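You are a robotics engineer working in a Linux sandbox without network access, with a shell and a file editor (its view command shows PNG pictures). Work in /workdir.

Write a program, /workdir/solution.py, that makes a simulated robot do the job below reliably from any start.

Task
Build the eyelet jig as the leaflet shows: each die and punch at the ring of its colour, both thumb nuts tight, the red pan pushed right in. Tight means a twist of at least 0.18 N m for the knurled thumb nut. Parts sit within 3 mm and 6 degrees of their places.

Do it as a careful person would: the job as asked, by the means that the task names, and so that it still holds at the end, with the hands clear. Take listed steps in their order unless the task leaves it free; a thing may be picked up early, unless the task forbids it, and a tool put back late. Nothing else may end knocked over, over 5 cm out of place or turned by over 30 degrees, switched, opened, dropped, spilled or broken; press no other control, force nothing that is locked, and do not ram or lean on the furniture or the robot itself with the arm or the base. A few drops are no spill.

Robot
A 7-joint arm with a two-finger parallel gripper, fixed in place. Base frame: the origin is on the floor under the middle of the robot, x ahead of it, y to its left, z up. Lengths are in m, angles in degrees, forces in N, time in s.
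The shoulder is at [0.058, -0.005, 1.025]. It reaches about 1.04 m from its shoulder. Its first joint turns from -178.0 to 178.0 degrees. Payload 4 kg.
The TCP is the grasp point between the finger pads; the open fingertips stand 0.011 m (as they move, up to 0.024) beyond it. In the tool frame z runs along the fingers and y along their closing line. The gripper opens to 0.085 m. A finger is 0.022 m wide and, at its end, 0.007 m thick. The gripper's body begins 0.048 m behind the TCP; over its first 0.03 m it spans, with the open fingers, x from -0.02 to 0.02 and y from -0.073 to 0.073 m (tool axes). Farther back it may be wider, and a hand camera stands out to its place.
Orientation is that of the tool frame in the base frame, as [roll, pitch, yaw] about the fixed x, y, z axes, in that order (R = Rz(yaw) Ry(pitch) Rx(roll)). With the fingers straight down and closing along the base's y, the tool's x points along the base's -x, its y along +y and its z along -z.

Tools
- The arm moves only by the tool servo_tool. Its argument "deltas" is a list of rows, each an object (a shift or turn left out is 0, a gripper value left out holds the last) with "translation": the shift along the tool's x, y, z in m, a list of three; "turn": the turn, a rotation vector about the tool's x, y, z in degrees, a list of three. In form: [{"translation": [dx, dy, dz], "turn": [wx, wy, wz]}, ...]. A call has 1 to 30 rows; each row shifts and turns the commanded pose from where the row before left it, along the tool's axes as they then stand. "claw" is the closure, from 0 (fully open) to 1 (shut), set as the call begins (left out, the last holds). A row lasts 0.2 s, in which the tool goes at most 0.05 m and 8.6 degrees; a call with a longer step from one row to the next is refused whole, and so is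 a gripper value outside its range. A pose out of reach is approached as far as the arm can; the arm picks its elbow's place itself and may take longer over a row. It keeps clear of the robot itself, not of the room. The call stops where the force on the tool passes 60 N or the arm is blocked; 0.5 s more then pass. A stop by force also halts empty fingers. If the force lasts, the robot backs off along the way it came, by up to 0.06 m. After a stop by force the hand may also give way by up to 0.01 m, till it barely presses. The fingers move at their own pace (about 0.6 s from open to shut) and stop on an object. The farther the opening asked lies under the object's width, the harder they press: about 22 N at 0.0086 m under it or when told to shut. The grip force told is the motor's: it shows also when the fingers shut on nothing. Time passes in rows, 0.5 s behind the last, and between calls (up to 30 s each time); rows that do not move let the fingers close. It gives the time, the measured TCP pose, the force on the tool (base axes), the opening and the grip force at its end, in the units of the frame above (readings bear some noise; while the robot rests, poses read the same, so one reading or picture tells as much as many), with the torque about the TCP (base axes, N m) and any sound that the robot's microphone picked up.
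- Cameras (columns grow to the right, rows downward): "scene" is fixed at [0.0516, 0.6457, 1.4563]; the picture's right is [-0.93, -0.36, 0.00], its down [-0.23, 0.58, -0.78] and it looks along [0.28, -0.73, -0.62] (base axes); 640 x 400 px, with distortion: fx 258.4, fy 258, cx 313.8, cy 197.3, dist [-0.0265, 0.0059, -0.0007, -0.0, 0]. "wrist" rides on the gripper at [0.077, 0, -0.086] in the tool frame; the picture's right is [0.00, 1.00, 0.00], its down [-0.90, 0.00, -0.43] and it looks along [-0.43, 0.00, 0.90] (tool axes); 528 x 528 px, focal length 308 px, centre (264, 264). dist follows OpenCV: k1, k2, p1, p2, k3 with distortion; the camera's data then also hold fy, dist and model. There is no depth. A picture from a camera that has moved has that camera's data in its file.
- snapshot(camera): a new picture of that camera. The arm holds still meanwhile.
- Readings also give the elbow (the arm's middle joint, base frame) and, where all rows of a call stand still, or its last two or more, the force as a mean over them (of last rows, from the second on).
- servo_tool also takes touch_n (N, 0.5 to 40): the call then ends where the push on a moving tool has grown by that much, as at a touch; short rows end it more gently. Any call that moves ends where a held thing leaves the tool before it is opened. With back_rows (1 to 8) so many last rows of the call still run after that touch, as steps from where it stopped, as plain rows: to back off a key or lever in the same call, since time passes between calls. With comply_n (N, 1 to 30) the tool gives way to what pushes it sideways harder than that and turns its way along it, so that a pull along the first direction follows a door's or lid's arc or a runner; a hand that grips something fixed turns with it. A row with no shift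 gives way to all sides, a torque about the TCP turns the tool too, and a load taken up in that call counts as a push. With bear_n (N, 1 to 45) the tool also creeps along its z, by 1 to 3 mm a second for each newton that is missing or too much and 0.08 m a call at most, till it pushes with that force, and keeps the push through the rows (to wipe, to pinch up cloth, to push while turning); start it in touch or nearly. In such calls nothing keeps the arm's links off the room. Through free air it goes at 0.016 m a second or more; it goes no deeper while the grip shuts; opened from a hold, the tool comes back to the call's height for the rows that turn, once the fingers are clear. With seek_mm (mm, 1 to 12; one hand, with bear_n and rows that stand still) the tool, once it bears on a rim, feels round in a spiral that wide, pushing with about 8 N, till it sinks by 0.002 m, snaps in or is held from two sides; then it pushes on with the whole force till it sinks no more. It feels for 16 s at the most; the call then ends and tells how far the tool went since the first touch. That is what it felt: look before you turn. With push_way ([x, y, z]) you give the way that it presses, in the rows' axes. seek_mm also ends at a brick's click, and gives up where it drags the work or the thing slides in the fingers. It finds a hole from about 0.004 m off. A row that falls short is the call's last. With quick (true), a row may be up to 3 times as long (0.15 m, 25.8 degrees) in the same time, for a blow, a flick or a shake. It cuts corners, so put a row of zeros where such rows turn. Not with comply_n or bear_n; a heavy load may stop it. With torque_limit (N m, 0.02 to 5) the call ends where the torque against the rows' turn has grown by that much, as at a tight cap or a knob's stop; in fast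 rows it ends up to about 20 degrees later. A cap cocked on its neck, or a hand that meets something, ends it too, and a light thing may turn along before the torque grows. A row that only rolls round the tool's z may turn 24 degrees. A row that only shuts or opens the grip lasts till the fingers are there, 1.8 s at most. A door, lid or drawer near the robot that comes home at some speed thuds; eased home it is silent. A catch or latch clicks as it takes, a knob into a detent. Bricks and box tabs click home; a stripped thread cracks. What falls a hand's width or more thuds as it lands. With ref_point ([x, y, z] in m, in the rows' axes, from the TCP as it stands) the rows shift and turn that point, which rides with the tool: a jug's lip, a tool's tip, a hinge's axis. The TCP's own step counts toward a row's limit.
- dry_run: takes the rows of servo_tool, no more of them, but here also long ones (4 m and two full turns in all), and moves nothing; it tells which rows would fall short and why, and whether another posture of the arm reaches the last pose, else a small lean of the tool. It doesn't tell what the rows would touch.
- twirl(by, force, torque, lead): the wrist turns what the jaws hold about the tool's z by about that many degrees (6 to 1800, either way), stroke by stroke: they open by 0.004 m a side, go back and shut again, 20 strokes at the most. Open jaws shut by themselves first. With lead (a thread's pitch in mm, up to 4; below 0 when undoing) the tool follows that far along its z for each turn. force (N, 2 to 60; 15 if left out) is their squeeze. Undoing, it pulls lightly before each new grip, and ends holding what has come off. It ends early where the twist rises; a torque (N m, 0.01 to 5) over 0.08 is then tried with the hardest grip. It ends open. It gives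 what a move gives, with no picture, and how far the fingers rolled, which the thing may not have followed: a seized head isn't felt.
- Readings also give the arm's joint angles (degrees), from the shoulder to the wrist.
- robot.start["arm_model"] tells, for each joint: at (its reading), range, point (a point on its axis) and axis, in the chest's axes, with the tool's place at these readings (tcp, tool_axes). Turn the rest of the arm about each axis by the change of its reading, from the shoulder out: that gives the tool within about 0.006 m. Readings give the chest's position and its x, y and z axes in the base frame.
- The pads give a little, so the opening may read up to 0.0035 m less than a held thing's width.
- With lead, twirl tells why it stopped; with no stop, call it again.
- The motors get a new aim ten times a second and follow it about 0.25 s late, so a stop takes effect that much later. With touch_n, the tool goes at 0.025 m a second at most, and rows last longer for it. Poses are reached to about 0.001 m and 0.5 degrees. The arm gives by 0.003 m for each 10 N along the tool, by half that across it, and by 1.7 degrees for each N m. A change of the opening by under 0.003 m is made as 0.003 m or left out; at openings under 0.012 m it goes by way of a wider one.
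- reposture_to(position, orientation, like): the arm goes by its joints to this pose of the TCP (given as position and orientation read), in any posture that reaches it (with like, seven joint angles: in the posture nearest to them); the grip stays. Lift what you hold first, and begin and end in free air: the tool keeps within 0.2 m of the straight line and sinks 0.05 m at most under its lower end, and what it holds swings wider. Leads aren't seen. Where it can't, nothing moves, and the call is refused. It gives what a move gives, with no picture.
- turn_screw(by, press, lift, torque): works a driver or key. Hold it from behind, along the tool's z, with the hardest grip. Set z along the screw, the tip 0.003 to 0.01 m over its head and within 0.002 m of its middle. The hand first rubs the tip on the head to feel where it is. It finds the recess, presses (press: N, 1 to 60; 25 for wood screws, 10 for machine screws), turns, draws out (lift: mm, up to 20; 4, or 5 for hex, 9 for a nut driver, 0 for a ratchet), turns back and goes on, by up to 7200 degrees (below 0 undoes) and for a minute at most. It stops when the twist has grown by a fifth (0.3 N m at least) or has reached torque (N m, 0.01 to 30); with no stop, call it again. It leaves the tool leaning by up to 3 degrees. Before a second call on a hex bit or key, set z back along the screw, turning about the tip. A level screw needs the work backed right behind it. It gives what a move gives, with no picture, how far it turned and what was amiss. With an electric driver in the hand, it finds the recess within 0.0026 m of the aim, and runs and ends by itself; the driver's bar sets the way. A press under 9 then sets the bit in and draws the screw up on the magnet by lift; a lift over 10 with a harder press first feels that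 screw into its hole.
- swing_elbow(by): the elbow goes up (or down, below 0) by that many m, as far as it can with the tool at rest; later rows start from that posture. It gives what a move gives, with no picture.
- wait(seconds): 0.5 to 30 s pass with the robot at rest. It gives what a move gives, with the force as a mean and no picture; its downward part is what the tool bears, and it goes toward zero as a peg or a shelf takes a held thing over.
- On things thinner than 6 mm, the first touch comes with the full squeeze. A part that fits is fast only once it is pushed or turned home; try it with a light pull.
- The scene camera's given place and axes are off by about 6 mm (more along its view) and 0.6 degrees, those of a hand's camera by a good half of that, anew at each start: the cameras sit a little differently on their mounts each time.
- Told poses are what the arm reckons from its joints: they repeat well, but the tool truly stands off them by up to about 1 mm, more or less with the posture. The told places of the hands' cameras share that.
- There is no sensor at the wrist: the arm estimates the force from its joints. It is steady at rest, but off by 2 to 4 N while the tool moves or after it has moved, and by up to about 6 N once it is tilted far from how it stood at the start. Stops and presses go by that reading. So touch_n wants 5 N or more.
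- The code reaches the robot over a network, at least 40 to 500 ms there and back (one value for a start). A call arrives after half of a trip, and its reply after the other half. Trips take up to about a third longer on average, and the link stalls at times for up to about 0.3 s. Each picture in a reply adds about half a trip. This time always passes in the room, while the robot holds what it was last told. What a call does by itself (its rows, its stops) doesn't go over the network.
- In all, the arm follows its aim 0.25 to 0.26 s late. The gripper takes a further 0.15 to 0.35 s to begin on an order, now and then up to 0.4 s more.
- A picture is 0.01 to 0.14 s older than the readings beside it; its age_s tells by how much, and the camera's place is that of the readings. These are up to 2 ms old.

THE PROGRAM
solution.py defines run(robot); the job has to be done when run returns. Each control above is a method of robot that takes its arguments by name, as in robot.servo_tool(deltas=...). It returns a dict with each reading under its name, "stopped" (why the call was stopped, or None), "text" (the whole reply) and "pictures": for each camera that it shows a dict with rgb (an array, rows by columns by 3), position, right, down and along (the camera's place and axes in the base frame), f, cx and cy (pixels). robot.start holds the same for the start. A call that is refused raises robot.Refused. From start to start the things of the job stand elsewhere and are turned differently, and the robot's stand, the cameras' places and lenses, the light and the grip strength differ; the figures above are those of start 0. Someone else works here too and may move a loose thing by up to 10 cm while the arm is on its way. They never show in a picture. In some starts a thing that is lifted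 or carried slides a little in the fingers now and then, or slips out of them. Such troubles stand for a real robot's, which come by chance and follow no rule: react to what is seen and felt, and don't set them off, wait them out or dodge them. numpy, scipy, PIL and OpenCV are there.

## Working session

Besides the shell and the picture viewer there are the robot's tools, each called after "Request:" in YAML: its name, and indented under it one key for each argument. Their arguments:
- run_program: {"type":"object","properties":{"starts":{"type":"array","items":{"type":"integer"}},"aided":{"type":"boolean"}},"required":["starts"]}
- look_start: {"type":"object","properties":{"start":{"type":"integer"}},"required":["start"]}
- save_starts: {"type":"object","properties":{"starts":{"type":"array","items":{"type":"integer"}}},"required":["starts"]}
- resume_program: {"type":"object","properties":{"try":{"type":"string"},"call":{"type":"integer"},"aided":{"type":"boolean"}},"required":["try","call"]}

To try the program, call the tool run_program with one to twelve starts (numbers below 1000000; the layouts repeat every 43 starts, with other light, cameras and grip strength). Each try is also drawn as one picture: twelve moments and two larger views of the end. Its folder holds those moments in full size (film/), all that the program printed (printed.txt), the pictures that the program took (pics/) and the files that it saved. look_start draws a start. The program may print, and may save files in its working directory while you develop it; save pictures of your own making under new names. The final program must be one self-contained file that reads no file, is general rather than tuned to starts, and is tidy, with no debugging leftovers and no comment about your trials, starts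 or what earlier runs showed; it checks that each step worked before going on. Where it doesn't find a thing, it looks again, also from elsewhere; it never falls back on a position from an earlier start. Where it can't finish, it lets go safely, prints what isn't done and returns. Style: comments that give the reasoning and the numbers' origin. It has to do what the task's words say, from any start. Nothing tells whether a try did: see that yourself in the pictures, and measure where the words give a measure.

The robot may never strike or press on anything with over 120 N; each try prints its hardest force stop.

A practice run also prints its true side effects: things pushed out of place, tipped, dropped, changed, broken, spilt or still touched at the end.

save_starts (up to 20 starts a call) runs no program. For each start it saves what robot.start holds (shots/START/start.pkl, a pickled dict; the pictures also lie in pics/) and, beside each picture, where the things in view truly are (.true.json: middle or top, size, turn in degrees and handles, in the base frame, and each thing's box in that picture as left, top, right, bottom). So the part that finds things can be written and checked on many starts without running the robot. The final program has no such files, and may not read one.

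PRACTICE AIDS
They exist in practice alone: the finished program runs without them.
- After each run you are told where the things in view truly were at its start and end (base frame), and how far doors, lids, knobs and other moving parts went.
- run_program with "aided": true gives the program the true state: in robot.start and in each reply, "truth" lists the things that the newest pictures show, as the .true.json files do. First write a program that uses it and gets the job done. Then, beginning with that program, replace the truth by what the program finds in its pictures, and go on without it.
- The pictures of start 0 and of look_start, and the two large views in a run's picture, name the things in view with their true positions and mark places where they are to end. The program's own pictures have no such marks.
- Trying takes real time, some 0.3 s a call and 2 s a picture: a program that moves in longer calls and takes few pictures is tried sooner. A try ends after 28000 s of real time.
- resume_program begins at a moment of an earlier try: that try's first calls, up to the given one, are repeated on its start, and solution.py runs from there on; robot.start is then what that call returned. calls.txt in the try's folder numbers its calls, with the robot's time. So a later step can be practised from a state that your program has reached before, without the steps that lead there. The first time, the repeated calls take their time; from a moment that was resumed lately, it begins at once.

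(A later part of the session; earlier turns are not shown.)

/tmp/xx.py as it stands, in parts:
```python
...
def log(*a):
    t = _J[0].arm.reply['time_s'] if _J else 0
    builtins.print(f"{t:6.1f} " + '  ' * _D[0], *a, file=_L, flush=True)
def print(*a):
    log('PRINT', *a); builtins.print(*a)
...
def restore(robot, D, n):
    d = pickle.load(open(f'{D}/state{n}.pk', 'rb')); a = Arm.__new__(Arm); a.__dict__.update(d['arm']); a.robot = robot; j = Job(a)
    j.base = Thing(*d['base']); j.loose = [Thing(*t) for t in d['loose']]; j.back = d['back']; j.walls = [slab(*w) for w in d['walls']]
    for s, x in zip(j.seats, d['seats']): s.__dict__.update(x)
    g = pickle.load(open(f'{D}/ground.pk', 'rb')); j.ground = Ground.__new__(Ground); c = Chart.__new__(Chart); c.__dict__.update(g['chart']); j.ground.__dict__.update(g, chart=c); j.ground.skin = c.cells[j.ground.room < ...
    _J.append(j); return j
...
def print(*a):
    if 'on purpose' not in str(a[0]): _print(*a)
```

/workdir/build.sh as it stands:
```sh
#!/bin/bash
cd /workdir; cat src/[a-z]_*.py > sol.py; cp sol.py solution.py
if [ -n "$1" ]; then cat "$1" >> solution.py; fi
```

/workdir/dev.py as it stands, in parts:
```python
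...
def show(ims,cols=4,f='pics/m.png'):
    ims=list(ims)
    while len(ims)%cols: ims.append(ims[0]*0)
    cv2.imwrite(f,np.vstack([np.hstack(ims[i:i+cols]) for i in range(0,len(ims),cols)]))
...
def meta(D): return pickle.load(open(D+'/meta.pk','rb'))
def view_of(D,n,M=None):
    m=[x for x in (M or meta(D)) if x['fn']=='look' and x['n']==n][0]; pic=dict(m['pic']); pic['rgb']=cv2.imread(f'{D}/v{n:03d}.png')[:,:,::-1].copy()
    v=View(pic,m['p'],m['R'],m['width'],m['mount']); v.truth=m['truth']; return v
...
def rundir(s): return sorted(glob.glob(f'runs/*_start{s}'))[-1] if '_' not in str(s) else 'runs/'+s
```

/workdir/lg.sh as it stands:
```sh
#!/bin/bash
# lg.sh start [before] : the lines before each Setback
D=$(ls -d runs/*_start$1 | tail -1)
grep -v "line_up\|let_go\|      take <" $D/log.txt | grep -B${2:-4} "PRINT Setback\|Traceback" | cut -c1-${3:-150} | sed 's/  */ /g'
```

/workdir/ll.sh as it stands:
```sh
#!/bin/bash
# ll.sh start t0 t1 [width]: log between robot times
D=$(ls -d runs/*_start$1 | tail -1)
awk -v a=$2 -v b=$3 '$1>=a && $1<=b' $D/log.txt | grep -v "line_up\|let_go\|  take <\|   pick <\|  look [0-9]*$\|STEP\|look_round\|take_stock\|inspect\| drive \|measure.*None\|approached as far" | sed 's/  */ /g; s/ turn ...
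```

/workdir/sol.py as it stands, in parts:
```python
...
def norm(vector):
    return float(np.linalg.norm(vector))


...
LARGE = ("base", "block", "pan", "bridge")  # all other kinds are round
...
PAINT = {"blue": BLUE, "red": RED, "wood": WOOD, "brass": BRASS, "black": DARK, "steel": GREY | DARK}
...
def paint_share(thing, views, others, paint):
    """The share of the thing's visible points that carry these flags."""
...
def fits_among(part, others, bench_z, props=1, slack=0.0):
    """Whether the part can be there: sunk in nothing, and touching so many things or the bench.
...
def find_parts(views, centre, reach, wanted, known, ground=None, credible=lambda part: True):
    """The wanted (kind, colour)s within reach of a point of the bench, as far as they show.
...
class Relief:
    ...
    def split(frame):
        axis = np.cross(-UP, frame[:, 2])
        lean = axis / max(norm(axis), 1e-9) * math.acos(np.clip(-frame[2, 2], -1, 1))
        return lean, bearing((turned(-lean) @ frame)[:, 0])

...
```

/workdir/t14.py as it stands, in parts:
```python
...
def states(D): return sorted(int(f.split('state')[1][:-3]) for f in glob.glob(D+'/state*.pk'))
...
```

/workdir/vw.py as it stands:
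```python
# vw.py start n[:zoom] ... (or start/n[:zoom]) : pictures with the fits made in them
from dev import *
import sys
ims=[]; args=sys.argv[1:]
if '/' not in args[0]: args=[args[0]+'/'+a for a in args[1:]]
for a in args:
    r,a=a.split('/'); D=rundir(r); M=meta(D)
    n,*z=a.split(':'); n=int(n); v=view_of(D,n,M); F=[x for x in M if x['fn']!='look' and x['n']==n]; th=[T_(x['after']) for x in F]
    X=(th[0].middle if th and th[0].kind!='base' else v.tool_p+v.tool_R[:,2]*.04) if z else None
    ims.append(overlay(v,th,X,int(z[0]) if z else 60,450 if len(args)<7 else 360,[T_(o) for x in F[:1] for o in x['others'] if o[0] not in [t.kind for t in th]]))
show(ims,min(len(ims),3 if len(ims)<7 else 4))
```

Request:
run_program:
  starts: [176,177,178,179,180,181,182,183,184,185,186,187]
  aided: true

```text
start 176: the program ran to its end; ended at 1299 s after 478 calls; force stops 0; side effects: none; picture: runs/028_start176/film.png
truly, at the start (base frame, m): eyelet jig base middle [0.666, 0.138, 0.787], turned 131.0 degrees; slug pan middle [0.506, 0.251, 0.747], turned 18.0 degrees; brass die middle [0.534, 0.331, 0.75], turned 155.0 degrees; brass punch middle [0.682, 0.34, 0.778], turned -78.0 degrees; black die middle [0.538, 0.373, 0.75], turned -141.0 degrees; black punch middle [0.692, 0.291, 0.778], turned -78.0 degrees; guide bridge middle [0.509, 0.06, 0.748], turned 86.0 degrees; spacer tube middle [0.785, -0.093, 0.755], turned -26.0 degrees; spacer tube middle [0.634, 0.006, 0.755], turned -138.0 degrees; knurled thumb nut middle [0.558, -0.068, 0.747], turned 85.0 degrees; knurled thumb nut middle [0.714, -0.015, 0.747], turned 48.0 degrees; tension disc middle [0.549, -0.18, 0.761], turned 90.0 degrees; tension disc middle [0.601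, -0.18, 0.761], turned 90.0 degrees; tension disc middle [0.549, -0.23, 0.758], turned 90.0 degrees; tension disc middle [0.601, -0.23, 0.758], turned 90.0 degrees; tension disc middle [0.653, -0.18, 0.761], turned 90.0 degrees
truly, at the end (base frame, m): eyelet jig base middle [0.636, 0.137, 0.787], turned 131.0 degrees; slug pan middle [0.64, 0.141, 0.753], turned 131.0 degrees; brass die middle [0.639, 0.115, 0.775], turned 166.0 degrees; brass punch middle [0.639, 0.115, 0.819], turned -82.0 degrees; black die middle [0.614, 0.143, 0.775], turned -145.0 degrees; black punch middle [0.614, 0.144, 0.819], turned -66.0 degrees; guide bridge middle [0.627, 0.129, 0.814], turned 131.0 degrees; spacer tube middle [0.67, 0.08, 0.791], turned -14.0 degrees; spacer tube middle [0.584, 0.179, 0.791], turned -112.0 degrees; knurled thumb nut middle [0.583, 0.179, 0.829], turned 91.0 degrees; knurled thumb nut middle [0.67, 0.079, 0.829], turned 35.0 degrees; punch block middle [0.661, 0.31, 0.752], turned -78.0 degrees; eyelet jig leaflet middle [0.856, 0.15, 0.88], turned -90.0 degrees; tension disc middle [0.549, -0.18, 0.761], turned 90.0 degrees; tension disc middle [0.601, -0.18, 0.761], turned 90.0 degrees; tension disc middle [0.653, -0.18, 0.761], turned 90.0 degrees
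Setback: the pan does not go in
The jig is built.
cpu 72 t 1297.9 looks 84 done 10

start 177: the program ran to its end; ended at 1062 s after 409 calls; force stops 0; side effects: none; picture: runs/028_start177/film.png
truly, at the start (base frame, m): eyelet jig base middle [0.66, 0.0, 0.787], turned -90.0 degrees; slug pan middle [0.508, 0.102, 0.747], turned -17.0 degrees; brass die middle [0.594, 0.128, 0.75], turned 115.0 degrees; brass punch middle [0.834, 0.19, 0.773], turned 40.0 degrees; black die middle [0.584, 0.288, 0.75], turned -134.0 degrees; black punch middle [0.713, 0.177, 0.773], turned -150.0 degrees; guide bridge middle [0.5, -0.101, 0.748], turned -93.0 degrees; spacer tube middle [0.576, -0.169, 0.755], turned -122.0 degrees; spacer tube middle [0.511, -0.234, 0.755], turned -83.0 degrees; knurled thumb nut middle [0.692, -0.13, 0.747], turned -134.0 degrees; knurled thumb nut middle [0.621, -0.161, 0.747], turned 109.0 degrees; red collar template middle [0.446, 0.379, 0.752], turned -65.0 degrees; punch block middle [0.624, 0.183, 0.752], turned -94.0 degrees; large pocket template middle [0.527, 0.38, 0.752], turned 10.0 degrees; small pocket template middle [0.607, 0.38, 0.752], turned -165.0 degrees; cuff template middle [0.687, 0.38, 0.752], turned -82.0 degrees
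truly, at the end (base frame, m): eyelet jig base middle [0.661, 0.002, 0.787], turned -91.0 degrees; slug pan middle [0.656, 0.003, 0.753], turned -91.0 degrees; brass die middle [0.674, 0.021, 0.775], turned 99.0 degrees; brass punch middle [0.674, 0.02, 0.819], turned 24.0 degrees; black die middle [0.673, -0.017, 0.775], turned 176.0 degrees; black punch middle [0.674, -0.018, 0.819], turned -166.0 degrees; guide bridge middle [0.673, 0.001, 0.814], turned -91.0 degrees; spacer tube middle [0.675, 0.067, 0.791], turned -112.0 degrees; spacer tube middle [0.672, -0.065, 0.791], turned -70.0 degrees; knurled thumb nut middle [0.674, 0.067, 0.829], turned -141.0 degrees; knurled thumb nut middle [0.672, -0.065, 0.829], turned 98.0 degrees; eyelet jig leaflet middle [0.853, -0.057, 0.88], turned -89.0 degrees; punch block middle [0.624, 0.183, 0.752], turned -94.0 degrees; tension disc middle [0.601, -0.33, 0.761], turned 90.0 degrees; tension disc middle [0.549, -0.33, 0.761], turned 90.0 degrees; tension disc middle [0.705, -0.33, 0.761], turned 90.0 degrees
The jig is built.
cpu 79 t 1061.8 looks 72 done 10

start 178: the program ran to its end; ended at 1242 s after 531 calls; force stops 0; side effects: none; picture: runs/028_start178/film.png
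truly, at the start (base frame, m): eyelet jig base middle [0.56, 0.05, 0.787], turned -90.0 degrees; slug pan middle [0.417, 0.202, 0.747], turned 132.0 degrees; brass die middle [0.503, 0.18, 0.75], turned 36.0 degrees; brass punch middle [0.53, 0.294, 0.773], turned -84.0 degrees; black die middle [0.464, 0.223, 0.75], turned -12.0 degrees; black punch middle [0.641, 0.219, 0.773], turned -102.0 degrees; guide bridge middle [0.402, -0.129, 0.748], turned -109.0 degrees; spacer tube middle [0.639, 0.143, 0.755], turned 1.0 degrees; spacer tube middle [0.439, 0.067, 0.755], turned 172.0 degrees; knurled thumb nut middle [0.445, 0.001, 0.747], turned 58.0 degrees; knurled thumb nut middle [0.562, -0.097, 0.747], turned -12.0 degrees; tension disc middle [0.501, -0.28, 0.761], turned 90.0 degrees; tension disc middle [0.553, -0.28, 0.761], turned 90.0 degrees; tension disc middle [0.449, -0.28, 0.761], turned 90.0 degrees; tension disc middle [0.605, -0.28, 0.761], turned 90.0 degrees; disc peg board middle [0.527, -0.305, 0.753], turned -90.0 degrees
truly, at the end (base frame, m): eyelet jig base middle [0.56, 0.05, 0.787], turned -90.0 degrees; slug pan middle [0.554, 0.049, 0.753], turned -90.0 degrees; brass die middle [0.572, 0.069, 0.775], turned -9.0 degrees; brass punch middle [0.571, 0.07, 0.819], turned -2.0 degrees; black die middle [0.572, 0.031, 0.775], turned 130.0 degrees; black punch middle [0.571, 0.031, 0.819], turned -117.0 degrees; guide bridge middle [0.572, 0.05, 0.814], turned -90.0 degrees; spacer tube middle [0.573, 0.116, 0.791], turned 4.0 degrees; spacer tube middle [0.572, -0.016, 0.791], turned 172.0 degrees; knurled thumb nut middle [0.572, -0.016, 0.829], turned 31.0 degrees; knurled thumb nut middle [0.572, 0.116, 0.829], turned -23.0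 degrees; punch block middle [0.562, 0.199, 0.752], turned -86.0 degrees; eyelet jig leaflet middle [0.757, 0.054, 0.88], turned -89.0 degrees; tension disc middle [0.501, -0.28, 0.761], turned 90.0 degrees; tension disc middle [0.449, -0.28, 0.761], turned 90.0 degrees; disc peg board middle [0.527, -0.305, 0.753], turned -90.0 degrees
Setback: stopped in row 9: the held thing left the tool
Setback: the black die is not where it was
Setback: stopped in row 8: the held thing left the tool
The jig is built.
cpu 142 t 1242.4 looks 97 done 10

start 179: the program ran to its end; ended at 1208 s after 471 calls; force stops 0; side effects: none; picture: runs/028_start179/film.png
truly, at the start (base frame, m): eyelet jig base middle [0.715, 0.118, 0.787], turned 87.0 degrees; slug pan middle [0.583, 0.224, 0.747], turned -176.0 degrees; brass die middle [0.661, 0.247, 0.75], turned 158.0 degrees; brass punch middle [0.796, 0.329, 0.773], turned 24.0 degrees; black die middle [0.637, 0.31, 0.75], turned 71.0 degrees; black punch middle [0.748, 0.25, 0.778], turned -90.0 degrees; guide bridge middle [0.572, 0.081, 0.748], turned 116.0 degrees; spacer tube middle [0.717, -0.122, 0.755], turned -128.0 degrees; spacer tube middle [0.751, -0.019, 0.755], turned -74.0 degrees; knurled thumb nut middle [0.62, -0.069, 0.747], turned 7.0 degrees; knurled thumb nut middle [0.765, -0.079, 0.747], turned 63.0 degrees
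truly, at the end (base frame, m): eyelet jig base middle [0.663, 0.087, 0.787], turned 106.0 degrees; brass die middle [0.656, 0.065, 0.775], turned -104.0 degrees; brass punch middle [0.656, 0.065, 0.819], turned 10.0 degrees; black die middle [0.645, 0.102, 0.775], turned 57.0 degrees; black punch middle [0.646, 0.102, 0.819], turned -119.0 degrees; guide bridge middle [0.651, 0.084, 0.814], turned 106.0 degrees; spacer tube middle [0.632, 0.147, 0.791], turned -94.0 degrees; spacer tube middle [0.669, 0.02, 0.791], turned -72.0 degrees; knurled thumb nut middle [0.632, 0.147, 0.829], turned 14.0 degrees; knurled thumb nut middle [0.669, 0.02, 0.829], turned 39.0 degrees; punch block middle [0.722, 0.275, 0.752], turned -90.0 degrees; eyelet jig leaflet middle [0.906, 0.1, 0.88], turned -90.0 degrees; tension disc middle [0.599, -0.23, 0.761], turned 90.0 degrees; tension disc middle [0.755, -0.23, 0.761], turned 90.0 degrees; disc peg board middle [0.677, -0.255, 0.753], turned -90.0 degrees; tension disc middle [0.599, -0.28, 0.758], turned 90.0 degrees
The jig is built.
cpu 102 t 1207.8 looks 94 done 10

start 180: the program ran to its end; ended at 1111 s after 468 calls; force stops 0; side effects: none; picture: runs/028_start180/film.png
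truly, at the start (base frame, m): eyelet jig base middle [0.61, 0.1, 0.787], turned -90.0 degrees; slug pan middle [0.493, 0.183, 0.747], turned -35.0 degrees; brass die middle [0.554, 0.279, 0.75], turned -146.0 degrees; brass punch middle [0.72, 0.342, 0.773], turned 59.0 degrees; black die middle [0.609, 0.344, 0.75], turned -134.0 degrees; black punch middle [0.688, 0.246, 0.773], turned 162.0 degrees; guide bridge middle [0.489, -0.072, 0.748], turned -121.0 degrees; spacer tube middle [0.667, -0.173, 0.755], turned 91.0 degrees; spacer tube middle [0.693, 0.164, 0.755], turned -66.0 degrees; knurled thumb nut middle [0.642, -0.06, 0.747], turned -7.0 degrees; knurled thumb nut middle [0.678, -0.117, 0.747], turned -164.0 degrees; red collar template middle [0.396, 0.479, 0.752], turned -65.0 degrees; large pocket template middle [0.477, 0.48, 0.752], turned 10.0 degrees; small pocket template middle [0.557, 0.48, 0.752], turned -165.0 degrees; punch block middle [0.611, 0.265, 0.752], turned -92.0 degrees; placket template middle [0.387, 0.686, 0.752], turned 82.0 degrees
truly, at the end (base frame, m): eyelet jig base middle [0.61, 0.1, 0.787], turned -90.0 degrees; slug pan middle [0.605, 0.101, 0.753], turned -90.0 degrees; brass die middle [0.622, 0.12, 0.775], turned 169.0 degrees; brass punch middle [0.622, 0.119, 0.819], turned 44.0 degrees; black die middle [0.622, 0.081, 0.775], turned -164.0 degrees; black punch middle [0.622, 0.08, 0.819], turned 147.0 degrees; guide bridge middle [0.622, 0.1, 0.814], turned -90.0 degrees; spacer tube middle [0.622, 0.167, 0.791], turned 135.0 degrees; spacer tube middle [0.622, 0.035, 0.791], turned 175.0 degrees; knurled thumb nut middle [0.622, 0.034, 0.829], turned -33.0 degrees; knurled thumb nut middle [0.622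, 0.166, 0.829], turned -158.0 degrees; eyelet jig leaflet middle [0.806, 0.1, 0.88], turned -90.0 degrees; punch block middle [0.611, 0.265, 0.752], turned -92.0 degrees; tension disc middle [0.551, -0.23, 0.761], turned 90.0 degrees; tension disc middle [0.603, -0.23, 0.761], turned 90.0 degrees; disc peg board middle [0.577, -0.255, 0.753], turned -90.0 degrees
Setback: stopped in row 5: the held thing left the tool
Setback: stopped in row 10: the held thing left the tool
The jig is built.
cpu 93 t 1110.5 looks 85 done 10

start 181: the program ran to its end; ended at 1033 s after 378 calls; force stops 0; side effects: none; picture: runs/028_start181/film.png
truly, at the start (base frame, m): eyelet jig base middle [0.633, 0.037, 0.787], turned -87.0 degrees; slug pan middle [0.486, 0.126, 0.747], turned -18.0 degrees; brass die middle [0.519, 0.206, 0.75], turned -132.0 degrees; brass punch middle [0.677, 0.278, 0.773], turned -26.0 degrees; black die middle [0.529, 0.293, 0.75], turned -83.0 degrees; black punch middle [0.667, 0.177, 0.773], turned 31.0 degrees; guide bridge middle [0.477, -0.07, 0.748], turned -61.0 degrees; spacer tube middle [0.658, -0.091, 0.755], turned 83.0 degrees; spacer tube middle [0.676, -0.146, 0.755], turned -138.0 degrees; knurled thumb nut middle [0.574, -0.115, 0.747], turned 176.0 degrees; knurled thumb nut middle [0.569, -0.18, 0.747], turned -149.0 degrees; tension disc middle [0.499, -0.33, 0.758], turned 90.0 degrees; tension disc middle [0.499, -0.28, 0.761], turned 90.0 degrees; tension disc middle [0.551, -0.33, 0.758], turned 90.0 degrees; tension disc middle [0.551, -0.28, 0.761], turned 90.0 degrees; disc peg board middle [0.577, -0.305, 0.753], turned -90.0 degrees
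truly, at the end (base frame, m): eyelet jig base middle [0.633, 0.037, 0.787], turned -88.0 degrees; slug pan middle [0.628, 0.036, 0.753], turned -88.0 degrees; brass die middle [0.645, 0.057, 0.775], turned -145.0 degrees; brass punch middle [0.644, 0.057, 0.819], turned -39.0 degrees; black die middle [0.646, 0.019, 0.775], turned -111.0 degrees; black punch middle [0.646, 0.018, 0.819], turned 19.0 degrees; guide bridge middle [0.646, 0.038, 0.814], turned -88.0 degrees; spacer tube middle [0.648, -0.028, 0.791], turned 100.0 degrees; spacer tube middle [0.643, 0.104, 0.791], turned -121.0 degrees; knurled thumb nut middle [0.648, -0.028, 0.829], turned 165.0 degrees; knurled thumb nut middle [0.643, 0.104, 0.829], turned -146.0 degrees; eyelet jig leaflet middle [0.798, 0.084, 0.88], turned -89.0 degrees; punch block middle [0.62, 0.235, 0.752], turned -91.0 degrees; tension disc middle [0.551, -0.28, 0.761], turned 90.0 degrees; tension disc middle [0.603, -0.28, 0.761], turned 90.0 degrees; tension disc middle [0.499, -0.28, 0.761], turned 90.0 degrees
Setback: the pan is not where it was
The jig is built.
cpu 71 t 1032.3 looks 68 done 10

start 182: the program ran to its end; ended at 1017 s after 366 calls; force stops 0; side effects: none; picture: runs/028_start182/film.png
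truly, at the start (base frame, m): eyelet jig base middle [0.71, 0.15, 0.787], turned -90.0 degrees; slug pan middle [0.577, 0.262, 0.747], turned 47.0 degrees; brass die middle [0.665, 0.302, 0.75], turned -168.0 degrees; brass punch middle [0.694, 0.394, 0.773], turned 95.0 degrees; black die middle [0.696, 0.35, 0.763], turned -90.0 degrees; black punch middle [0.795, 0.25, 0.773], turned 176.0 degrees; guide bridge middle [0.561, 0.051, 0.748], turned -76.0 degrees; spacer tube middle [0.709, 0.005, 0.755], turned -127.0 degrees; spacer tube middle [0.768, -0.13, 0.755], turned 36.0 degrees; knurled thumb nut middle [0.644, -0.011, 0.747], turned -35.0 degrees; knurled thumb nut middle [0.78, -0.023, 0.747], turned 150.0 degrees; tension disc middle [0.599, -0.18, 0.761], turned 90.0 degrees; tension disc middle [0.651, -0.18, 0.761], turned 90.0 degrees; tension disc middle [0.599, -0.23, 0.758], turned 90.0 degrees; tension disc middle [0.651, -0.23, 0.758], turned 90.0 degrees; tension disc middle [0.703, -0.18, 0.761], turned 90.0 degrees
truly, at the end (base frame, m): eyelet jig base middle [0.71, 0.15, 0.787], turned -90.0 degrees; slug pan middle [0.704, 0.149, 0.753], turned -90.0 degrees; brass die middle [0.722, 0.169, 0.775], turned 147.0 degrees; brass punch middle [0.723, 0.168, 0.819], turned 109.0 degrees; black die middle [0.722, 0.131, 0.775], turned -105.0 degrees; black punch middle [0.722, 0.131, 0.819], turned -154.0 degrees; guide bridge middle [0.722, 0.15, 0.814], turned -90.0 degrees; spacer tube middle [0.721, 0.084, 0.791], turned -112.0 degrees; spacer tube middle [0.722, 0.215, 0.791], turned 66.0 degrees; knurled thumb nut middle [0.722, 0.084, 0.829], turned -42.0 degrees; knurled thumb nut middle [0.722, 0.216, 0.829], turned 140.0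 degrees; eyelet jig leaflet middle [0.906, 0.15, 0.88], turned -90.0 degrees; punch block middle [0.722, 0.325, 0.752], turned -90.0 degrees; tension disc middle [0.651, -0.18, 0.761], turned 90.0 degrees; tension disc middle [0.703, -0.18, 0.761], turned 90.0 degrees; tension disc middle [0.599, -0.18, 0.761], turned 90.0 degrees
Setback: the nut is not where it was
The jig is built.
cpu 76 t 1017.0 looks 69 done 10

start 183: the program ran to its end; ended at 960 s after 346 calls; force stops 0; side effects: none; picture: runs/028_start183/film.png
truly, at the start (base frame, m): eyelet jig base middle [0.66, 0.0, 0.787], turned -90.0 degrees; slug pan middle [0.54, 0.013, 0.747], turned 113.0 degrees; brass die middle [0.605, 0.172, 0.763], turned -105.0 degrees; brass punch middle [0.668, 0.207, 0.778], turned -105.0 degrees; black die middle [0.54, 0.198, 0.75], turned 43.0 degrees; black punch middle [0.683, 0.116, 0.773], turned 79.0 degrees; guide bridge middle [0.573, -0.263, 0.748], turned -174.0 degrees; spacer tube middle [0.517, -0.092, 0.755], turned -159.0 degrees; spacer tube middle [0.511, -0.174, 0.755], turned -41.0 degrees; knurled thumb nut middle [0.574, -0.086, 0.747], turned 96.0 degrees; knurled thumb nut middle [0.644, -0.166, 0.747], turned -68.0 degrees; tension disc middle [0.549, -0.33, 0.761], turned 90.0 degrees; tension disc middle [0.601, -0.33, 0.761], turned 90.0 degrees; tension disc middle [0.549, -0.38, 0.758], turned 90.0 degrees; tension disc middle [0.601, -0.38, 0.758], turned 90.0 degrees; disc peg board middle [0.627, -0.355, 0.753], turned -90.0 degrees
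truly, at the end (base frame, m): eyelet jig base middle [0.66, 0.001, 0.787], turned -91.0 degrees; slug pan middle [0.655, 0.002, 0.753], turned -91.0 degrees; brass die middle [0.673, 0.02, 0.775], turned -122.0 degrees; brass punch middle [0.673, 0.02, 0.819], turned -121.0 degrees; black die middle [0.672, -0.018, 0.775], turned 27.0 degrees; black punch middle [0.673, -0.018, 0.819], turned 63.0 degrees; guide bridge middle [0.672, 0.001, 0.814], turned -91.0 degrees; spacer tube middle [0.672, -0.065, 0.791], turned -146.0 degrees; spacer tube middle [0.674, 0.067, 0.791], turned -11.0 degrees; knurled thumb nut middle [0.672, -0.065, 0.829], turned 67.0 degrees; knurled thumb nut middle [0.674, 0.067, 0.829], turned -79.0 degrees; eyelet jig leaflet middle [0.849, -0.02, 0.88], turned -92.0 degrees; punch block middle [0.637, 0.189, 0.752], turned -105.0 degrees; tension disc middle [0.601, -0.33, 0.761], turned 90.0 degrees; tension disc middle [0.549, -0.33, 0.761], turned 90.0 degrees; tension disc middle [0.705, -0.33, 0.761], turned 90.0 degrees
The jig is built.
cpu 64 t 959.4 looks 64 done 10

start 184: the program ran to its end; ended at 1230 s after 429 calls; force stops 0; side effects: none; picture: runs/028_start184/film.png
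truly, at the start (base frame, m): eyelet jig base middle [0.71, 0.1, 0.787], turned -90.0 degrees; slug pan middle [0.591, 0.18, 0.747], turned 53.0 degrees; brass die middle [0.667, 0.205, 0.75], turned -46.0 degrees; brass punch middle [0.823, 0.335, 0.773], turned 94.0 degrees; black die middle [0.618, 0.324, 0.75], turned 128.0 degrees; black punch middle [0.737, 0.231, 0.778], turned -99.0 degrees; guide bridge middle [0.582, -0.018, 0.748], turned -87.0 degrees; spacer tube middle [0.74, -0.155, 0.755], turned 158.0 degrees; spacer tube middle [0.711, -0.029, 0.755], turned 148.0 degrees; knurled thumb nut middle [0.711, -0.104, 0.747], turned 97.0 degrees; knurled thumb nut middle [0.672, -0.159, 0.747], turned -121.0 degrees; tension disc middle [0.599, -0.23, 0.761], turned 90.0 degrees; tension disc middle [0.651, -0.23, 0.761], turned 90.0 degrees; punch block middle [0.715, 0.26, 0.752], turned -99.0 degrees; tension disc middle [0.599, -0.28, 0.758], turned 90.0 degrees; eyelet jig leaflet middle [0.87, 0.061, 0.88], turned -90.0 degrees
truly, at the end (base frame, m): eyelet jig base middle [0.71, 0.1, 0.787], turned -90.0 degrees; slug pan middle [0.704, 0.1, 0.753], turned -90.0 degrees; brass die middle [0.722, 0.119, 0.775], turned 111.0 degrees; brass punch middle [0.721, 0.12, 0.819], turned 79.0 degrees; black die middle [0.721, 0.081, 0.775], turned 98.0 degrees; black punch middle [0.722, 0.082, 0.819], turned -115.0 degrees; guide bridge middle [0.721, 0.1, 0.814], turned -90.0 degrees; spacer tube middle [0.722, 0.166, 0.791], turned 174.0 degrees; spacer tube middle [0.721, 0.034, 0.791], turned 163.0 degrees; knurled thumb nut middle [0.722, 0.034, 0.829], turned -14.0 degrees; knurled thumb nut middle [0.722, 0.166, 0.829], turned -120.0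 degrees; eyelet jig leaflet middle [0.87, 0.061, 0.88], turned -90.0 degrees; punch block middle [0.715, 0.26, 0.752], turned -99.0 degrees; tension disc middle [0.651, -0.23, 0.761], turned 90.0 degrees; tension disc middle [0.703, -0.23, 0.761], turned 90.0 degrees; tension disc middle [0.599, -0.23, 0.761], turned 90.0 degrees
Setback: stopped in row 18: the held thing left the tool
The jig is built.
cpu 96 t 1229.5 looks 78 done 10

start 185: the program ran to its end; ended at 1109 s after 450 calls; force stops 0; side effects: none; picture: runs/028_start185/film.png
truly, at the start (base frame, m): eyelet jig base middle [0.56, 0.2, 0.787], turned -90.0 degrees; slug pan middle [0.396, 0.278, 0.747], turned -23.0 degrees; brass die middle [0.48, 0.299, 0.75], turned 93.0 degrees; brass punch middle [0.594, 0.376, 0.773], turned 15.0 degrees; black die middle [0.446, 0.452, 0.75], turned -59.0 degrees; black punch middle [0.573, 0.334, 0.773], turned 2.0 degrees; guide bridge middle [0.422, 0.066, 0.748], turned -83.0 degrees; spacer tube middle [0.475, 0.225, 0.755], turned -178.0 degrees; spacer tube middle [0.589, 0.03, 0.755], turned -120.0 degrees; knurled thumb nut middle [0.478, 0.028, 0.747], turned -20.0 degrees; knurled thumb nut middle [0.539, 0.077, 0.747], turned 122.0 degrees; red collar template middle [0.346, 0.579, 0.752], turned -65.0 degrees; large pocket template middle [0.427, 0.58, 0.752], turned 10.0 degrees; punch block middle [0.498, 0.394, 0.752], turned -93.0 degrees
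truly, at the end (base frame, m): eyelet jig base middle [0.56, 0.2, 0.787], turned -90.0 degrees; slug pan middle [0.554, 0.199, 0.753], turned -90.0 degrees; brass die middle [0.572, 0.219, 0.775], turned -81.0 degrees; brass punch middle [0.572, 0.219, 0.819], turned -1.0 degrees; black die middle [0.572, 0.181, 0.775], turned -104.0 degrees; black punch middle [0.572, 0.181, 0.819], turned -13.0 degrees; guide bridge middle [0.572, 0.2, 0.814], turned -90.0 degrees; spacer tube middle [0.572, 0.135, 0.791], turned 166.0 degrees; spacer tube middle [0.572, 0.266, 0.791], turned -105.0 degrees; knurled thumb nut middle [0.572, 0.134, 0.829], turned -30.0 degrees; knurled thumb nut middle [0.572, 0.266, 0.829], turned 116.0 degrees; eyelet jig leaflet middle [0.756, 0.2, 0.88], turned -90.0 degrees; punch block middle [0.498, 0.394, 0.752], turned -93.0 degrees; tension disc middle [0.501, -0.13, 0.761], turned 90.0 degrees; tension disc middle [0.553, -0.13, 0.761], turned 90.0 degrees; tension disc middle [0.449, -0.13, 0.761], turned 90.0 degrees
The jig is built.
cpu 106 t 1108.3 looks 83 done 10

start 186: the program ran to its end; ended at 979 s after 356 calls; force stops 0; side effects: none; picture: runs/028_start186/film.png
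truly, at the start (base frame, m): eyelet jig base middle [0.61, 0.05, 0.787], turned -90.0 degrees; slug pan middle [0.484, 0.231, 0.747], turned 36.0 degrees; brass die middle [0.509, 0.285, 0.75], turned 67.0 degrees; brass punch middle [0.654, 0.273, 0.773], turned 25.0 degrees; black die middle [0.605, 0.296, 0.75], turned 71.0 degrees; black punch middle [0.626, 0.199, 0.778], turned -91.0 degrees; guide bridge middle [0.445, -0.103, 0.748], turned -92.0 degrees; spacer tube middle [0.462, 0.035, 0.755], turned 175.0 degrees; spacer tube middle [0.607, -0.103, 0.755], turned -100.0 degrees; knurled thumb nut middle [0.523, -0.025, 0.747], turned -120.0 degrees; knurled thumb nut middle [0.636, -0.168, 0.747], turned -13.0 degrees; punch block middle [0.6, 0.224, 0.752], turned -91.0 degrees; large pocket template middle [0.477, 0.43, 0.752], turned 10.0 degrees; small pocket template middle [0.557, 0.43, 0.752], turned -165.0 degrees; red collar template middle [0.397, 0.429, 0.752], turned -65.0 degrees; cuff template middle [0.637, 0.43, 0.752], turned -82.0 degrees
truly, at the end (base frame, m): eyelet jig base middle [0.61, 0.05, 0.787], turned -90.0 degrees; slug pan middle [0.605, 0.049, 0.753], turned -90.0 degrees; brass die middle [0.623, 0.069, 0.775], turned 37.0 degrees; brass punch middle [0.622, 0.069, 0.819], turned 10.0 degrees; black die middle [0.622, 0.031, 0.775], turned 41.0 degrees; black punch middle [0.622, 0.031, 0.819], turned -106.0 degrees; guide bridge middle [0.622, 0.05, 0.814], turned -90.0 degrees; spacer tube middle [0.623, -0.016, 0.791], turned 159.0 degrees; spacer tube middle [0.622, 0.116, 0.791], turned -85.0 degrees; knurled thumb nut middle [0.622, -0.016, 0.829], turned -147.0 degrees; knurled thumb nut middle [0.622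, 0.116, 0.829], turned -9.0 degrees; eyelet jig leaflet middle [0.801, 0.041, 0.88], turned -90.0 degrees; punch block middle [0.6, 0.224, 0.752], turned -91.0 degrees; tension disc middle [0.551, -0.28, 0.761], turned 90.0 degrees; disc peg board middle [0.577, -0.305, 0.753], turned -90.0 degrees; tension disc middle [0.551, -0.33, 0.758], turned 90.0 degrees
Setback: the nut is not where it was
The jig is built.
cpu 73 t 978.7 looks 68 done 10

start 187: the program ran to its end; ended at 980 s after 372 calls; force stops 0; side effects: none; picture: runs/028_start187/film.png
truly, at the start (base frame, m): eyelet jig base middle [0.56, 0.2, 0.787], turned -90.0 degrees; slug pan middle [0.432, 0.231, 0.747], turned -71.0 degrees; brass die middle [0.497, 0.343, 0.75], turned 71.0 degrees; brass punch middle [0.598, 0.4, 0.778], turned -90.0 degrees; black die middle [0.508, 0.394, 0.75], turned 19.0 degrees; black punch middle [0.64, 0.344, 0.773], turned -18.0 degrees; guide bridge middle [0.437, 0.061, 0.748], turned -76.0 degrees; spacer tube middle [0.428, 0.315, 0.755], turned -109.0 degrees; spacer tube middle [0.369, 0.083, 0.755], turned 78.0 degrees; knurled thumb nut middle [0.527, 0.061, 0.747], turned 19.0 degrees; knurled thumb nut middle [0.524, 0.006, 0.747], turned -77.0 degrees; tension disc middle [0.449, -0.13, 0.761], turned 90.0 degrees; tension disc middle [0.449, -0.18, 0.758], turned 90.0 degrees; tension disc middle [0.501, -0.13, 0.761], turned 90.0 degrees; tension disc middle [0.501, -0.18, 0.758], turned 90.0 degrees; tension disc middle [0.553, -0.13, 0.761], turned 90.0 degrees
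truly, at the end (base frame, m): eyelet jig base middle [0.56, 0.2, 0.787], turned -90.0 degrees; slug pan middle [0.554, 0.201, 0.753], turned -90.0 degrees; brass die middle [0.572, 0.219, 0.775], turned 20.0 degrees; brass punch middle [0.572, 0.22, 0.819], turned -105.0 degrees; black die middle [0.571, 0.181, 0.775], turned 92.0 degrees; black punch middle [0.571, 0.181, 0.819], turned -34.0 degrees; guide bridge middle [0.572, 0.2, 0.814], turned -90.0 degrees; spacer tube middle [0.572, 0.266, 0.791], turned -124.0 degrees; spacer tube middle [0.572, 0.134, 0.791], turned 78.0 degrees; knurled thumb nut middle [0.572, 0.266, 0.829], turned 9.0 degrees; knurled thumb nut middle [0.572, 0.134, 0.829], turned -88.0 degrees; eyelet jig leaflet middle [0.756, 0.2, 0.88], turned -90.0 degrees; punch block middle [0.572, 0.375, 0.752], turned -90.0 degrees; tension disc middle [0.501, -0.13, 0.761], turned 90.0 degrees; tension disc middle [0.553, -0.13, 0.761], turned 90.0 degrees; tension disc middle [0.449, -0.13, 0.761], turned 90.0 degrees
Setback: the fingers missed the brass punch
The jig is built.
cpu 257 t 980.1 looks 68 done 10
```

```bash
cd /workdir; cp -r src bak/src_g; ./lg.sh 176 42 170 | head -50; grep -v "line_up\|let_go" runs/028_start187/log.txt | awk '{d=$1-p; if (d>28 && NR>1) print prev "\n" $0; p=$1; prev=$0}' | cut -c1-150 | grep -v "fingers rolled\|screw_down"
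```

```text
 143.6 look 19
 148.7 look 20
 155.2 look 21
 155.2 take_stock . . 0.08
 155.2 measure [red pan 0] None a-0.19 p0.00
 155.2 -> <base [627. 128.9 740.2] y131 t0> <bridge [509.1 59.8 740.2] y86 t0> <pan [502.6 263.1 740.2] y17 t0> <block [660.7 309.5 740.2] y12 t0> <brass die [53
 155.2 STEP 66
 155.2 fit_in <pan [502.6 263.1 740.2] y17 t0> G(h-73 t0 held[-49. -0. 26.]) Goal<pan [631. 132.3 746.4] y131 t0> [red pan 0]
 155.2 pick <pan [502.6 263.1 740.2] y17 t0> G(h-73 t0 held[-49. -0. 26.])
 162.1 look 22
 162.1 fit pan 0.74 d[-1.1 -0.8 -0. ] turn[ 0. -0. -0.4]
 170.5 -> w12.0 f42.7 held[-49.3 -0. 26.1]
 170.5 look 23
 170.5 fit pan 0.58 d[ 1.1 -0.6 -0. ] turn[0. 0. 0.]
 179.0 look 24
 179.0 fit_held pan 0.62 d[-3.8 0.3 3.4] turn[0. 0. 0.]
 184.1 look 25
 184.1 fit_held pan 0.61 d[-0.7 -0. -0.2] turn[0. 0. 0.]
 190.4 drive [red pan 0]
 192.6 ! [715.9 206.5 776.2] F [0.3, 2.4, 2.0] ['stopped in row 6: the force on the tool changed by as much as was asked; the commanded pos']
 203.2 ! [666.9 164.7 773.6] F [1.1, 3.1, 1.9] ['the tool went since the first touch: [-0.0489, -0.0416, -0.0035]', 'stopped in row 3: it sank and bears again, or 
 207.7 -> False rel[ 0.7 3.1 -3.5]
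 215.1 look 26
 215.1 fit_held pan 0.63 d[0.3 0. 0.3] turn[0. 0. 0.]
 225.4 drive [red pan 0]
 227.5 ! [715. 206.4 774.9] F [0.7, 1.9, 2.2] ['stopped in row 6: the force on the tool changed by as much as was asked; the commanded pos']
 239.1 ! [666.3 164.8 772.8] F [0.7, 3.0, 2.1] ['the tool went since the first touch: [-0.0488, -0.0415, -0.0041]', 'stopped in row 3: it sank and bears again, or 
 243.7 -> False rel[ 1.4 3. -4.2]
 251.3 look 27
 251.3 fit_held pan 0.62 d[ 0.1 -0. -0.2] turn[0. 0. 0.]
 260.0 drive [red pan 0]
 262.1 ! [715.4 206.1 774.8] F [0.2, 2.0, 1.0] ['stopped in row 6: the force on the tool changed by as much as was asked; the commanded pos']
 279.6 ! [712.6 208.4 773.5] F [4.0, 6.4, 3.0] ['the tool went since the first touch: [-0.0025, 0.0025, -0.0035]']
 283.5 ! [712.4 208.6 773.4] F [-0.3, 1.3, 1.1] ['stopped in row 4: the force on the tool changed by as much as was asked; the commanded pos']
 283.5 -> False rel[ 3.6 -59.4 -1.5]
 289.1 look 28
 289.1 fit_held pan 0.64 d[-0. 0. 0.1] turn[0. 0. 0.]
 301.9 drive [red pan 0]
 304.1 ! [715.9 205.1 776.5] F [0.0, 1.1, 1.8] ['stopped in row 7: the force on the tool changed by as much as was asked; the commanded pos']
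 321.6 ! [715.4 204.9 773.6] F [3.2, 7.1, 1.8] ['the tool went since the first touch: [-0.0001, 0.0, -0.0034]']
 325.4 ! [715.4 205. 773.6] F [-0.2, 1.2, 2.0] ['stopped in row 4: the force on the tool changed by as much as was asked; the commanded pos']
 325.4 -> False rel[ -1. -59.6 -2. ]
 328.0 PRINT Setback: the pan does not go in
  62.9    pick <pan [444.7 235.1 739.9] y-70 t0> G(h20 t0 held[49. -0. 26.])
  98.4      look 16
 176.3      pick <brass punch [495.9 342.8 813. ] y-3 t178> G(h165 t30 held[15.5  0.  -5.5])
 215.3        look 24
```

```bash
cd /workdir; ./ll.sh 187 0 330 330 | head -40;  ./ll.sh 176 328 520 150 | head -30; python vw.py 176/22:110 176/23:110 176/24:110 176/25:110 187/19 187/20
```

```text
 0.0 calibrate
 0.0 find_base
 24.8 fit_mount . .
 24.8 -> <base [572.8 199.8 731.1] y-90 t0> [0.9 -3.7 2.2] [0.1 -0.2 -0.1]
 24.8 feel_height
 33.3 ! [548.2 199.9 799.9] F [-1.2, -0.7, 1.9] ['TOUCH
 36.0 -> <base [572.8 199.8 739.9] y-90 t0>
 62.9 fit_mount . .
 62.9 -> <base [572.8 199.8 739.9] y-90 t0> [0.6 -0.9 -5.8] [-0.1 -0.1 -0.1]
 62.9 survey .
 62.9 -> <base [572.8 199.8 739.9] y-90 t0> <bridge [437.9 60.3 739.9] y104 t0> <pan [444.7 235.1 739.9] y-70 t0> <block [571.3 374.8 739.9] y0 t0> <brass die [497.7 342.9 739.9] y1 t0> <spacer [370.1 82.4 739.9] y0 t0> <black punch [641.1 343.4 739.9] y1 t0> <spacer [428.6 314.3 739.9] y0 t0> <nut [528.3 60. 739.9] y-0 t0> <bla
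 62.9 -> [brass die -19]
 62.9 fit_in <pan [444.7 235.1 739.9] y-70 t0> G(h20 t0 held[49. -0. 26.]) Goal<pan [567.6 199.8 746.1] y-90 t0> [red pan 0]
 98.4 fit pan 0.88 d[-0.2 0.2 0.] turn[0. -0. 0.2]
 107.8 -> w11.9 f23.2 held[49. -0. 25.7]
 107.8 fit pan 0.81 d[-0.5 1. -0.]
 112.6 fit_held pan 0.83 d[0.2 -0.3 0.3]
 112.6 fit base 0.76 d[-0.3 -0.9 0.] turn[0. -0. -0.2]
 124.5 ! [518.4 201.2 772.2] F [-2.1, -1.1, 0.6] ['TOUCH
 124.5 -> True rel[0. -0.2 1.4]
 128.0 fit base 0.77 d[0. 0.7 0.] turn[0. -0. 0.3]
 128.0 fit_in <black die [508.7 393.6 739.9] y0 t0> G(h15 t-20 held[12.4 0. 35.7]) Goal<black die [572.6 181. 764.9] y180 t0> [black die 19]
 140.8 fit black die 0.79 d[0.2 -0.4 -0.1]
 147.2 -> w21.6 f23.9 held[12.8 0. 36.]
 147.2 fit black die 0.77 d[-0.9 0.3 0.3]
 155.2 fit_held black die 0.66 d[-0.5 -0.2 1.4]
 155.2 fit base 0.78 d[-0.1 -0.3 0.]
 162.4 ! [573. 183. 813.9] F [-2.0, -1.4, -2.1] ['TOUCH
 169.7 ! [570.9 182.3 804.5] F [0.3, -0.4, -0.1] ['the tool went since the first touch: [-0.0019, -0.0006, 0.0002]', 'stopped in row 3: it sank and bears again, or is held from two sides; the commanded pose i']
 172.8 ! [571. 182. 804.5] F [-1.0, -0.1, -2.2] ['TOUCH
 172.8 -> True rel[1. -0.4 0.2]
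 176.3 fit base 0.76 d[0.1 -0. -0.]
 176.3 measure [black die 19] 0 a0.71 p0.96
 176.3 put_aside <brass die [497.7 342.9 739.9] y1 t0>
 176.3 clear_round <brass die [497.7 342.9 739.9] y1 t0> .
 176.3 put_aside <brass punch [495.9 342.8 813.] y-3 t178> .
 215.3 fit brass punch 0.64 d[-0.4 0.1 -0.3]
 225.9 PRINT Setback: the fingers missed the brass punch
 225.9 recover
 247.1 -> <base [572.8 199.4 739.9] y-90 t0> <bridge [437.9 60.3 739.9] y104 t0> <spacer [370.1 82.4 739.9] y0 t0> <black punch [641.1 343.4 739.9] y1 t0> <spacer [428.6 314.3 739.9] y0 t0> <nut [528.3 60. 739.9] y-0 t0> <nut [524.4 5.9 739.9] y-0 t0> <block [571.7 375.2 739.9] y0 t0> <brass die [497.7 342.7 739.9] y0 t0> <brass
 328.0 PRINT Setback: the pan does not go in
 328.0 recover
 331.9 set_down
 371.4 -> <base [627. 128.9 740.2] y131 t0> <bridge [509.1 59.8 740.2] y86 t0> <block [660.7 309.5 740.2] y12 t0> <brass die [533.9 331.1 740.2] y1 t0
 394.6 -> <base [627. 128.9 740.2] y131 t0> <bridge [509.1 59.8 740.2] y86 t0> <block [660.7 309.5 740.2] y12 t0> <brass die [533.9 331.1 740.2] y1 t0
 394.6 fit_in <pan [652.1 -85.3 740.2] y105 t0> G(h-165 t0 held[49. 0. 26.]) Goal<pan [630.9 132.4 746.4] y131 t0> [red pan 0]
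 415.2 fit pan 0.85 d[-1. -0.8 -0.] turn[0. 0. -0.5]
 427.9 -> w12.0 f43.1 held[48.8 0. 25.6]
 427.9 fit pan 0.75 d[1.3 -1.7 0.]
 438.4 fit_held pan 0.76 d[0. 0.2 0.]
 438.4 fit base 0.80 d[0.2 -0.2 0.] turn[0. -0. -0.]
 455.3 ! [667.6 166. 772.9] F [1.5, -0.1, 0.6] ['TOUCH
 455.3 -> True rel[-0.1 0.1 1.9]
 459.7 fit base 0.77 d[-0.4 -0.3 0.]
 459.7 fit_in <black die [538. 373.1 740.2] y0 t0> G(h-90 t0 held[0. 0. 36.7]) Goal<black die [614.9 143. 765.2] y-4 t0> [black die 19]
 468.5 fit black die 0.84 d[-0.5 -0.4 -0.]
 477.8 -> w21.1 f43.0 held[-0.2 0. 36.8]
 477.8 fit black die 0.70 d[0.1 -0.4 0.]
 486.2 fit_held black die 0.66 d[-0. -0.3 1.2]
 486.2 fit base 0.78 d[-0.4 0. 0.] turn[0. 0. 0.1]
 497.1 -> True rel[-0.1 -0.2 -1.1]
 501.5 fit base 0.80 d[0.1 0.2 -0.] turn[0. -0. -0.]
 501.5 measure [black die 19] 0 a0.73 p0.80
 501.5 fit_in <brass die [533.9 331.1 740.2] y1 t0> G(h-90 t0 held[0. 0. 36.7]) Goal<brass die [639.7 114.8 765.2] y11 t0> [brass die -19]
 510.0 fit brass die 0.83 d[-0.2 -0.4 -0.]
```

View /workdir/pics/m.png

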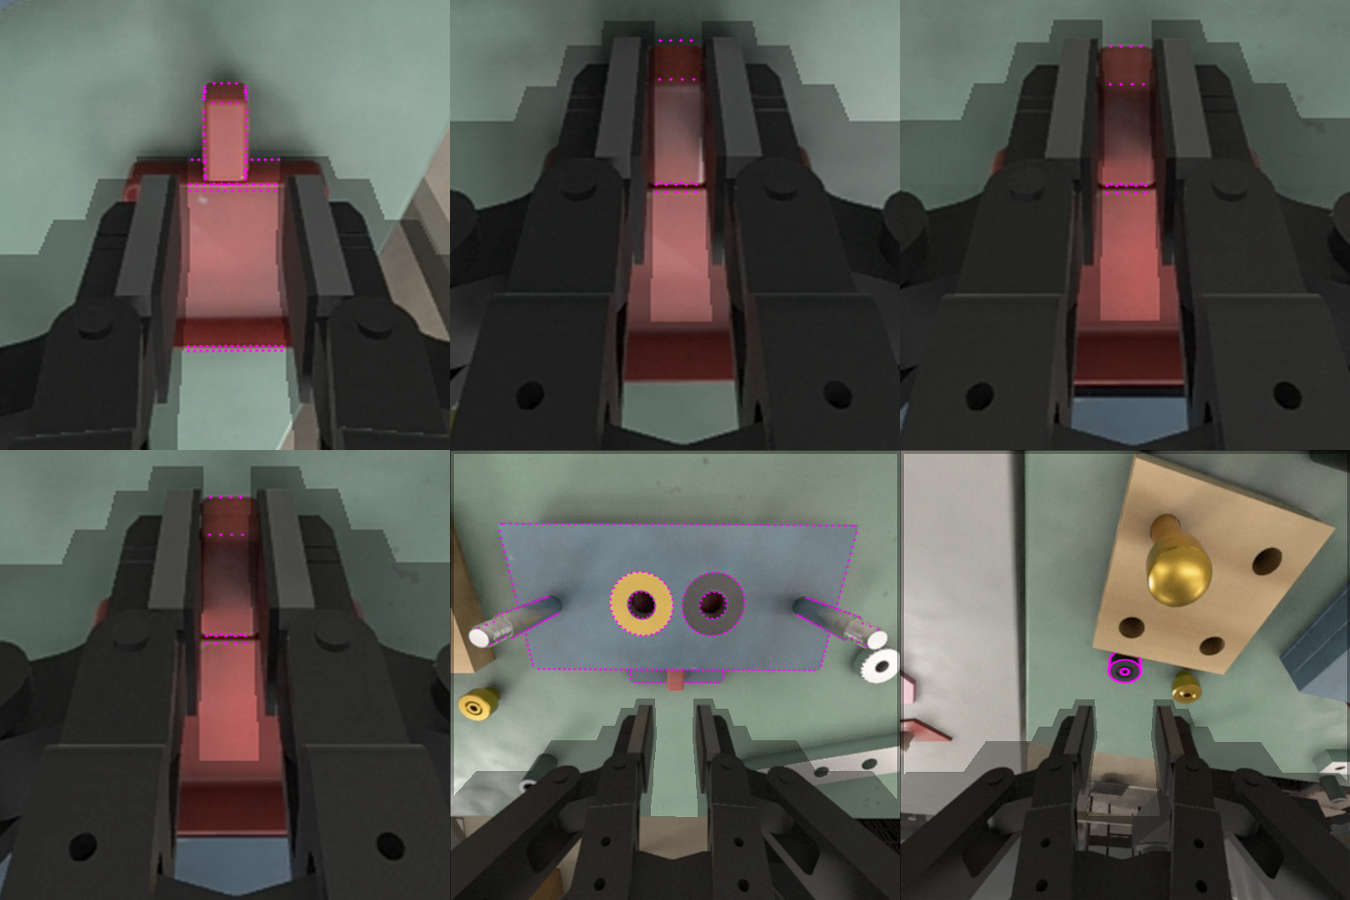

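```bash
cd /workdir; export OMP_NUM_THREADS=1; for D in runs/02[1-8]_start*; do awk -v D=$D '/fit_in <pan/ {neg=($0 ~ /held\[-/); s=""} neg && /fit_held pan/ {s=s" "$4 $5 $6 $7} neg && /rel\[/ {print D, s, $3,$4,$5,$6; s=""} /inspect|Setback/ {neg=0}' $D/log.txt; done | cut -c6-170; ./build.sh; cat > t29.py <<'EOF'
# first survey of a logged run, verbose for one kind
from t22 import *
import sol
s,kind,col=sys.argv[1].split('/'); D=rundir(s); M=meta(D); j=restore(D,states(D)[0])
n1=[int(l.split()[2]) for l in open(D+'/log.txt') if l.split()[1:2]==['look']][0]
V=[view_of(D,n,M) for n in range(2,n1)]
for v in V: v.mount=j.arm.mount
T={tuple(t['centre']):t for v in V for t in v.truth if KINDS.get(t['name'])==(kind,col)}; print([(t['centre'],t['tilt'],t['yaw']) for t in T.values()])
known=[j.base]+[t for t in j.loose if t.kind in LARGE]+j.walls[1:]
tc=np.array(list(T)[0])
def W(name,show):
    f=getattr(sol,name)
    def g(*a,**k):
        r=f(*a,**k); show(r,*a); return r
    setattr(sol,name,g)
def sf(r,t,views,*a):
    if norm((r[1].middle-tc)[:2])<.03: print('fit',t.middle*1000,round(t.tilt),'->',r[1].middle*1000,round(r[1].tilt),f'{r[0]:.2f} paint {paint_share(r[1],views,known,PAINT[col]):.2f}',len(views))
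W('fit',sf)
def sp(r,*a):
    if r: print('proposals',[(round(float(s),2),p.middle*1000,round(p.tilt),bool(fits_among(p,known,j.base.p[2]))) for s,p in r])
W('propose',sp); W('propose_leaning',sp)
F=sol.find_parts(V,j.base.p,.43,[(kind,col)],known,None); print([f.middle*1000 for f in F])
EOF
python t29.py 187/punch/brass
```

```text
021_start43  0.50d[-0.3-0.-0.1] True rel[0.2 0.2 1.2]
021_start47  0.50d[0.4-1. True rel[-0.2 1.1 0.3]
021_start50  0.56d[-0.30.-0.1] True rel[-1.1 1.1 1.3]
021_start59  0.56d[-0.4-0.0.1] True rel[0.8 1.9 1.
025_start130  0.58d[-0.70.0.6] False rel[ 0.3 -60.7
025_start130  0.56d[0.70.0.1] False rel[ -1.1 -60.6
025_start130  0.60d[-0.7-0.-0.2] False rel[ -2.3 -59.9
025_start130  0.59d[0.90.10.3] False rel[ -3.9 -59.9
025_start130  0.69d[0.3-0. True rel[-0.8 1.9 1.7]
026_start160  0.63d[-1.90.8.8] 0.62d[-0.60.0.5] False rel[ 0.5 -60.
026_start160  0.65d[-0.5-0.52.1] 0.67d[-0.2-0.0.2] False rel[ -0. -58.4
026_start160  0.54d[0.60. False rel[ 0. 4.
026_start160  0.67d[1.9-0. 0.67d[-0.0.0.2] False rel[ -0.9 -58.3
027_start165  0.52d[-0.40.0.1] True rel[-0.1 0.8 0.9]
027_start172  0.48d[0.2-0. True rel[-0.7 0.2 1.1]
027_start173  0.41d[-0.5-0.1-0.1] True rel[-0.2 1.2 1.2]
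028_start176  0.62d[-3.80.33.4] 0.61d[-0.7-0.-0.2] False rel[ 0.7 3.1
028_start176  0.63d[0.30.0.3] False rel[ 1.4 3.
028_start176  0.62d[0.1-0. False rel[ 3.6 -59.4
028_start176  0.64d[-0.0.0.1] False rel[ -1. -59.6
028_start179  0.47d[-0.10.80. True rel[ 0.1 -1.
[([0.598, 0.4, 0.778], 0, -90.0)]
fit [600.83 399.77 771.65] 0 -> [599.09 399.71 772.46] 0 0.48 paint 0.98 8
fit [602.83 411.77 771.65] 0 -> [601.85 405.5  772.01] 0 0.32 paint 0.81 8
proposals [(0.38, array([599.09, 399.71, 772.46]), 0, True)]
fit [597.29 398.8  784.65] 0 -> [599.04 399.63 786.93] 0 0.45 paint 0.90 8
fit [605.29 410.8  761.05] 85 -> [605.72 414.53 762.44] 84 0.12 paint 0.44 8
fit [599.29 398.8  761.05] 85 -> [595.94 394.18 762.4 ] 81 0.12 paint 0.48 8
proposals [(0.44, array([599.02, 399.66, 784.65]), 0, True)]
fit [583.29 370.8  795.65] 0 -> [587.5  374.67 795.08] 0 0.13 paint 0.33 7
fit [595.29 400.8  795.65] 0 -> [599.   399.64 794.29] 0 0.27 paint 0.85 8
fit [603.29 406.8  772.05] 85 -> [603.2  408.45 773.34] 83 0.14 paint 0.55 8
fit [609.29 420.8  772.05] 85 -> [608.76 421.44 772.58] 85 0.14 paint 0.49 8
fit [597.29 394.8  772.05] 85 -> [598.63 399.1  770.9 ] 82 0.13 paint 0.45 8
[array([599.02, 399.66, 784.65])]
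```

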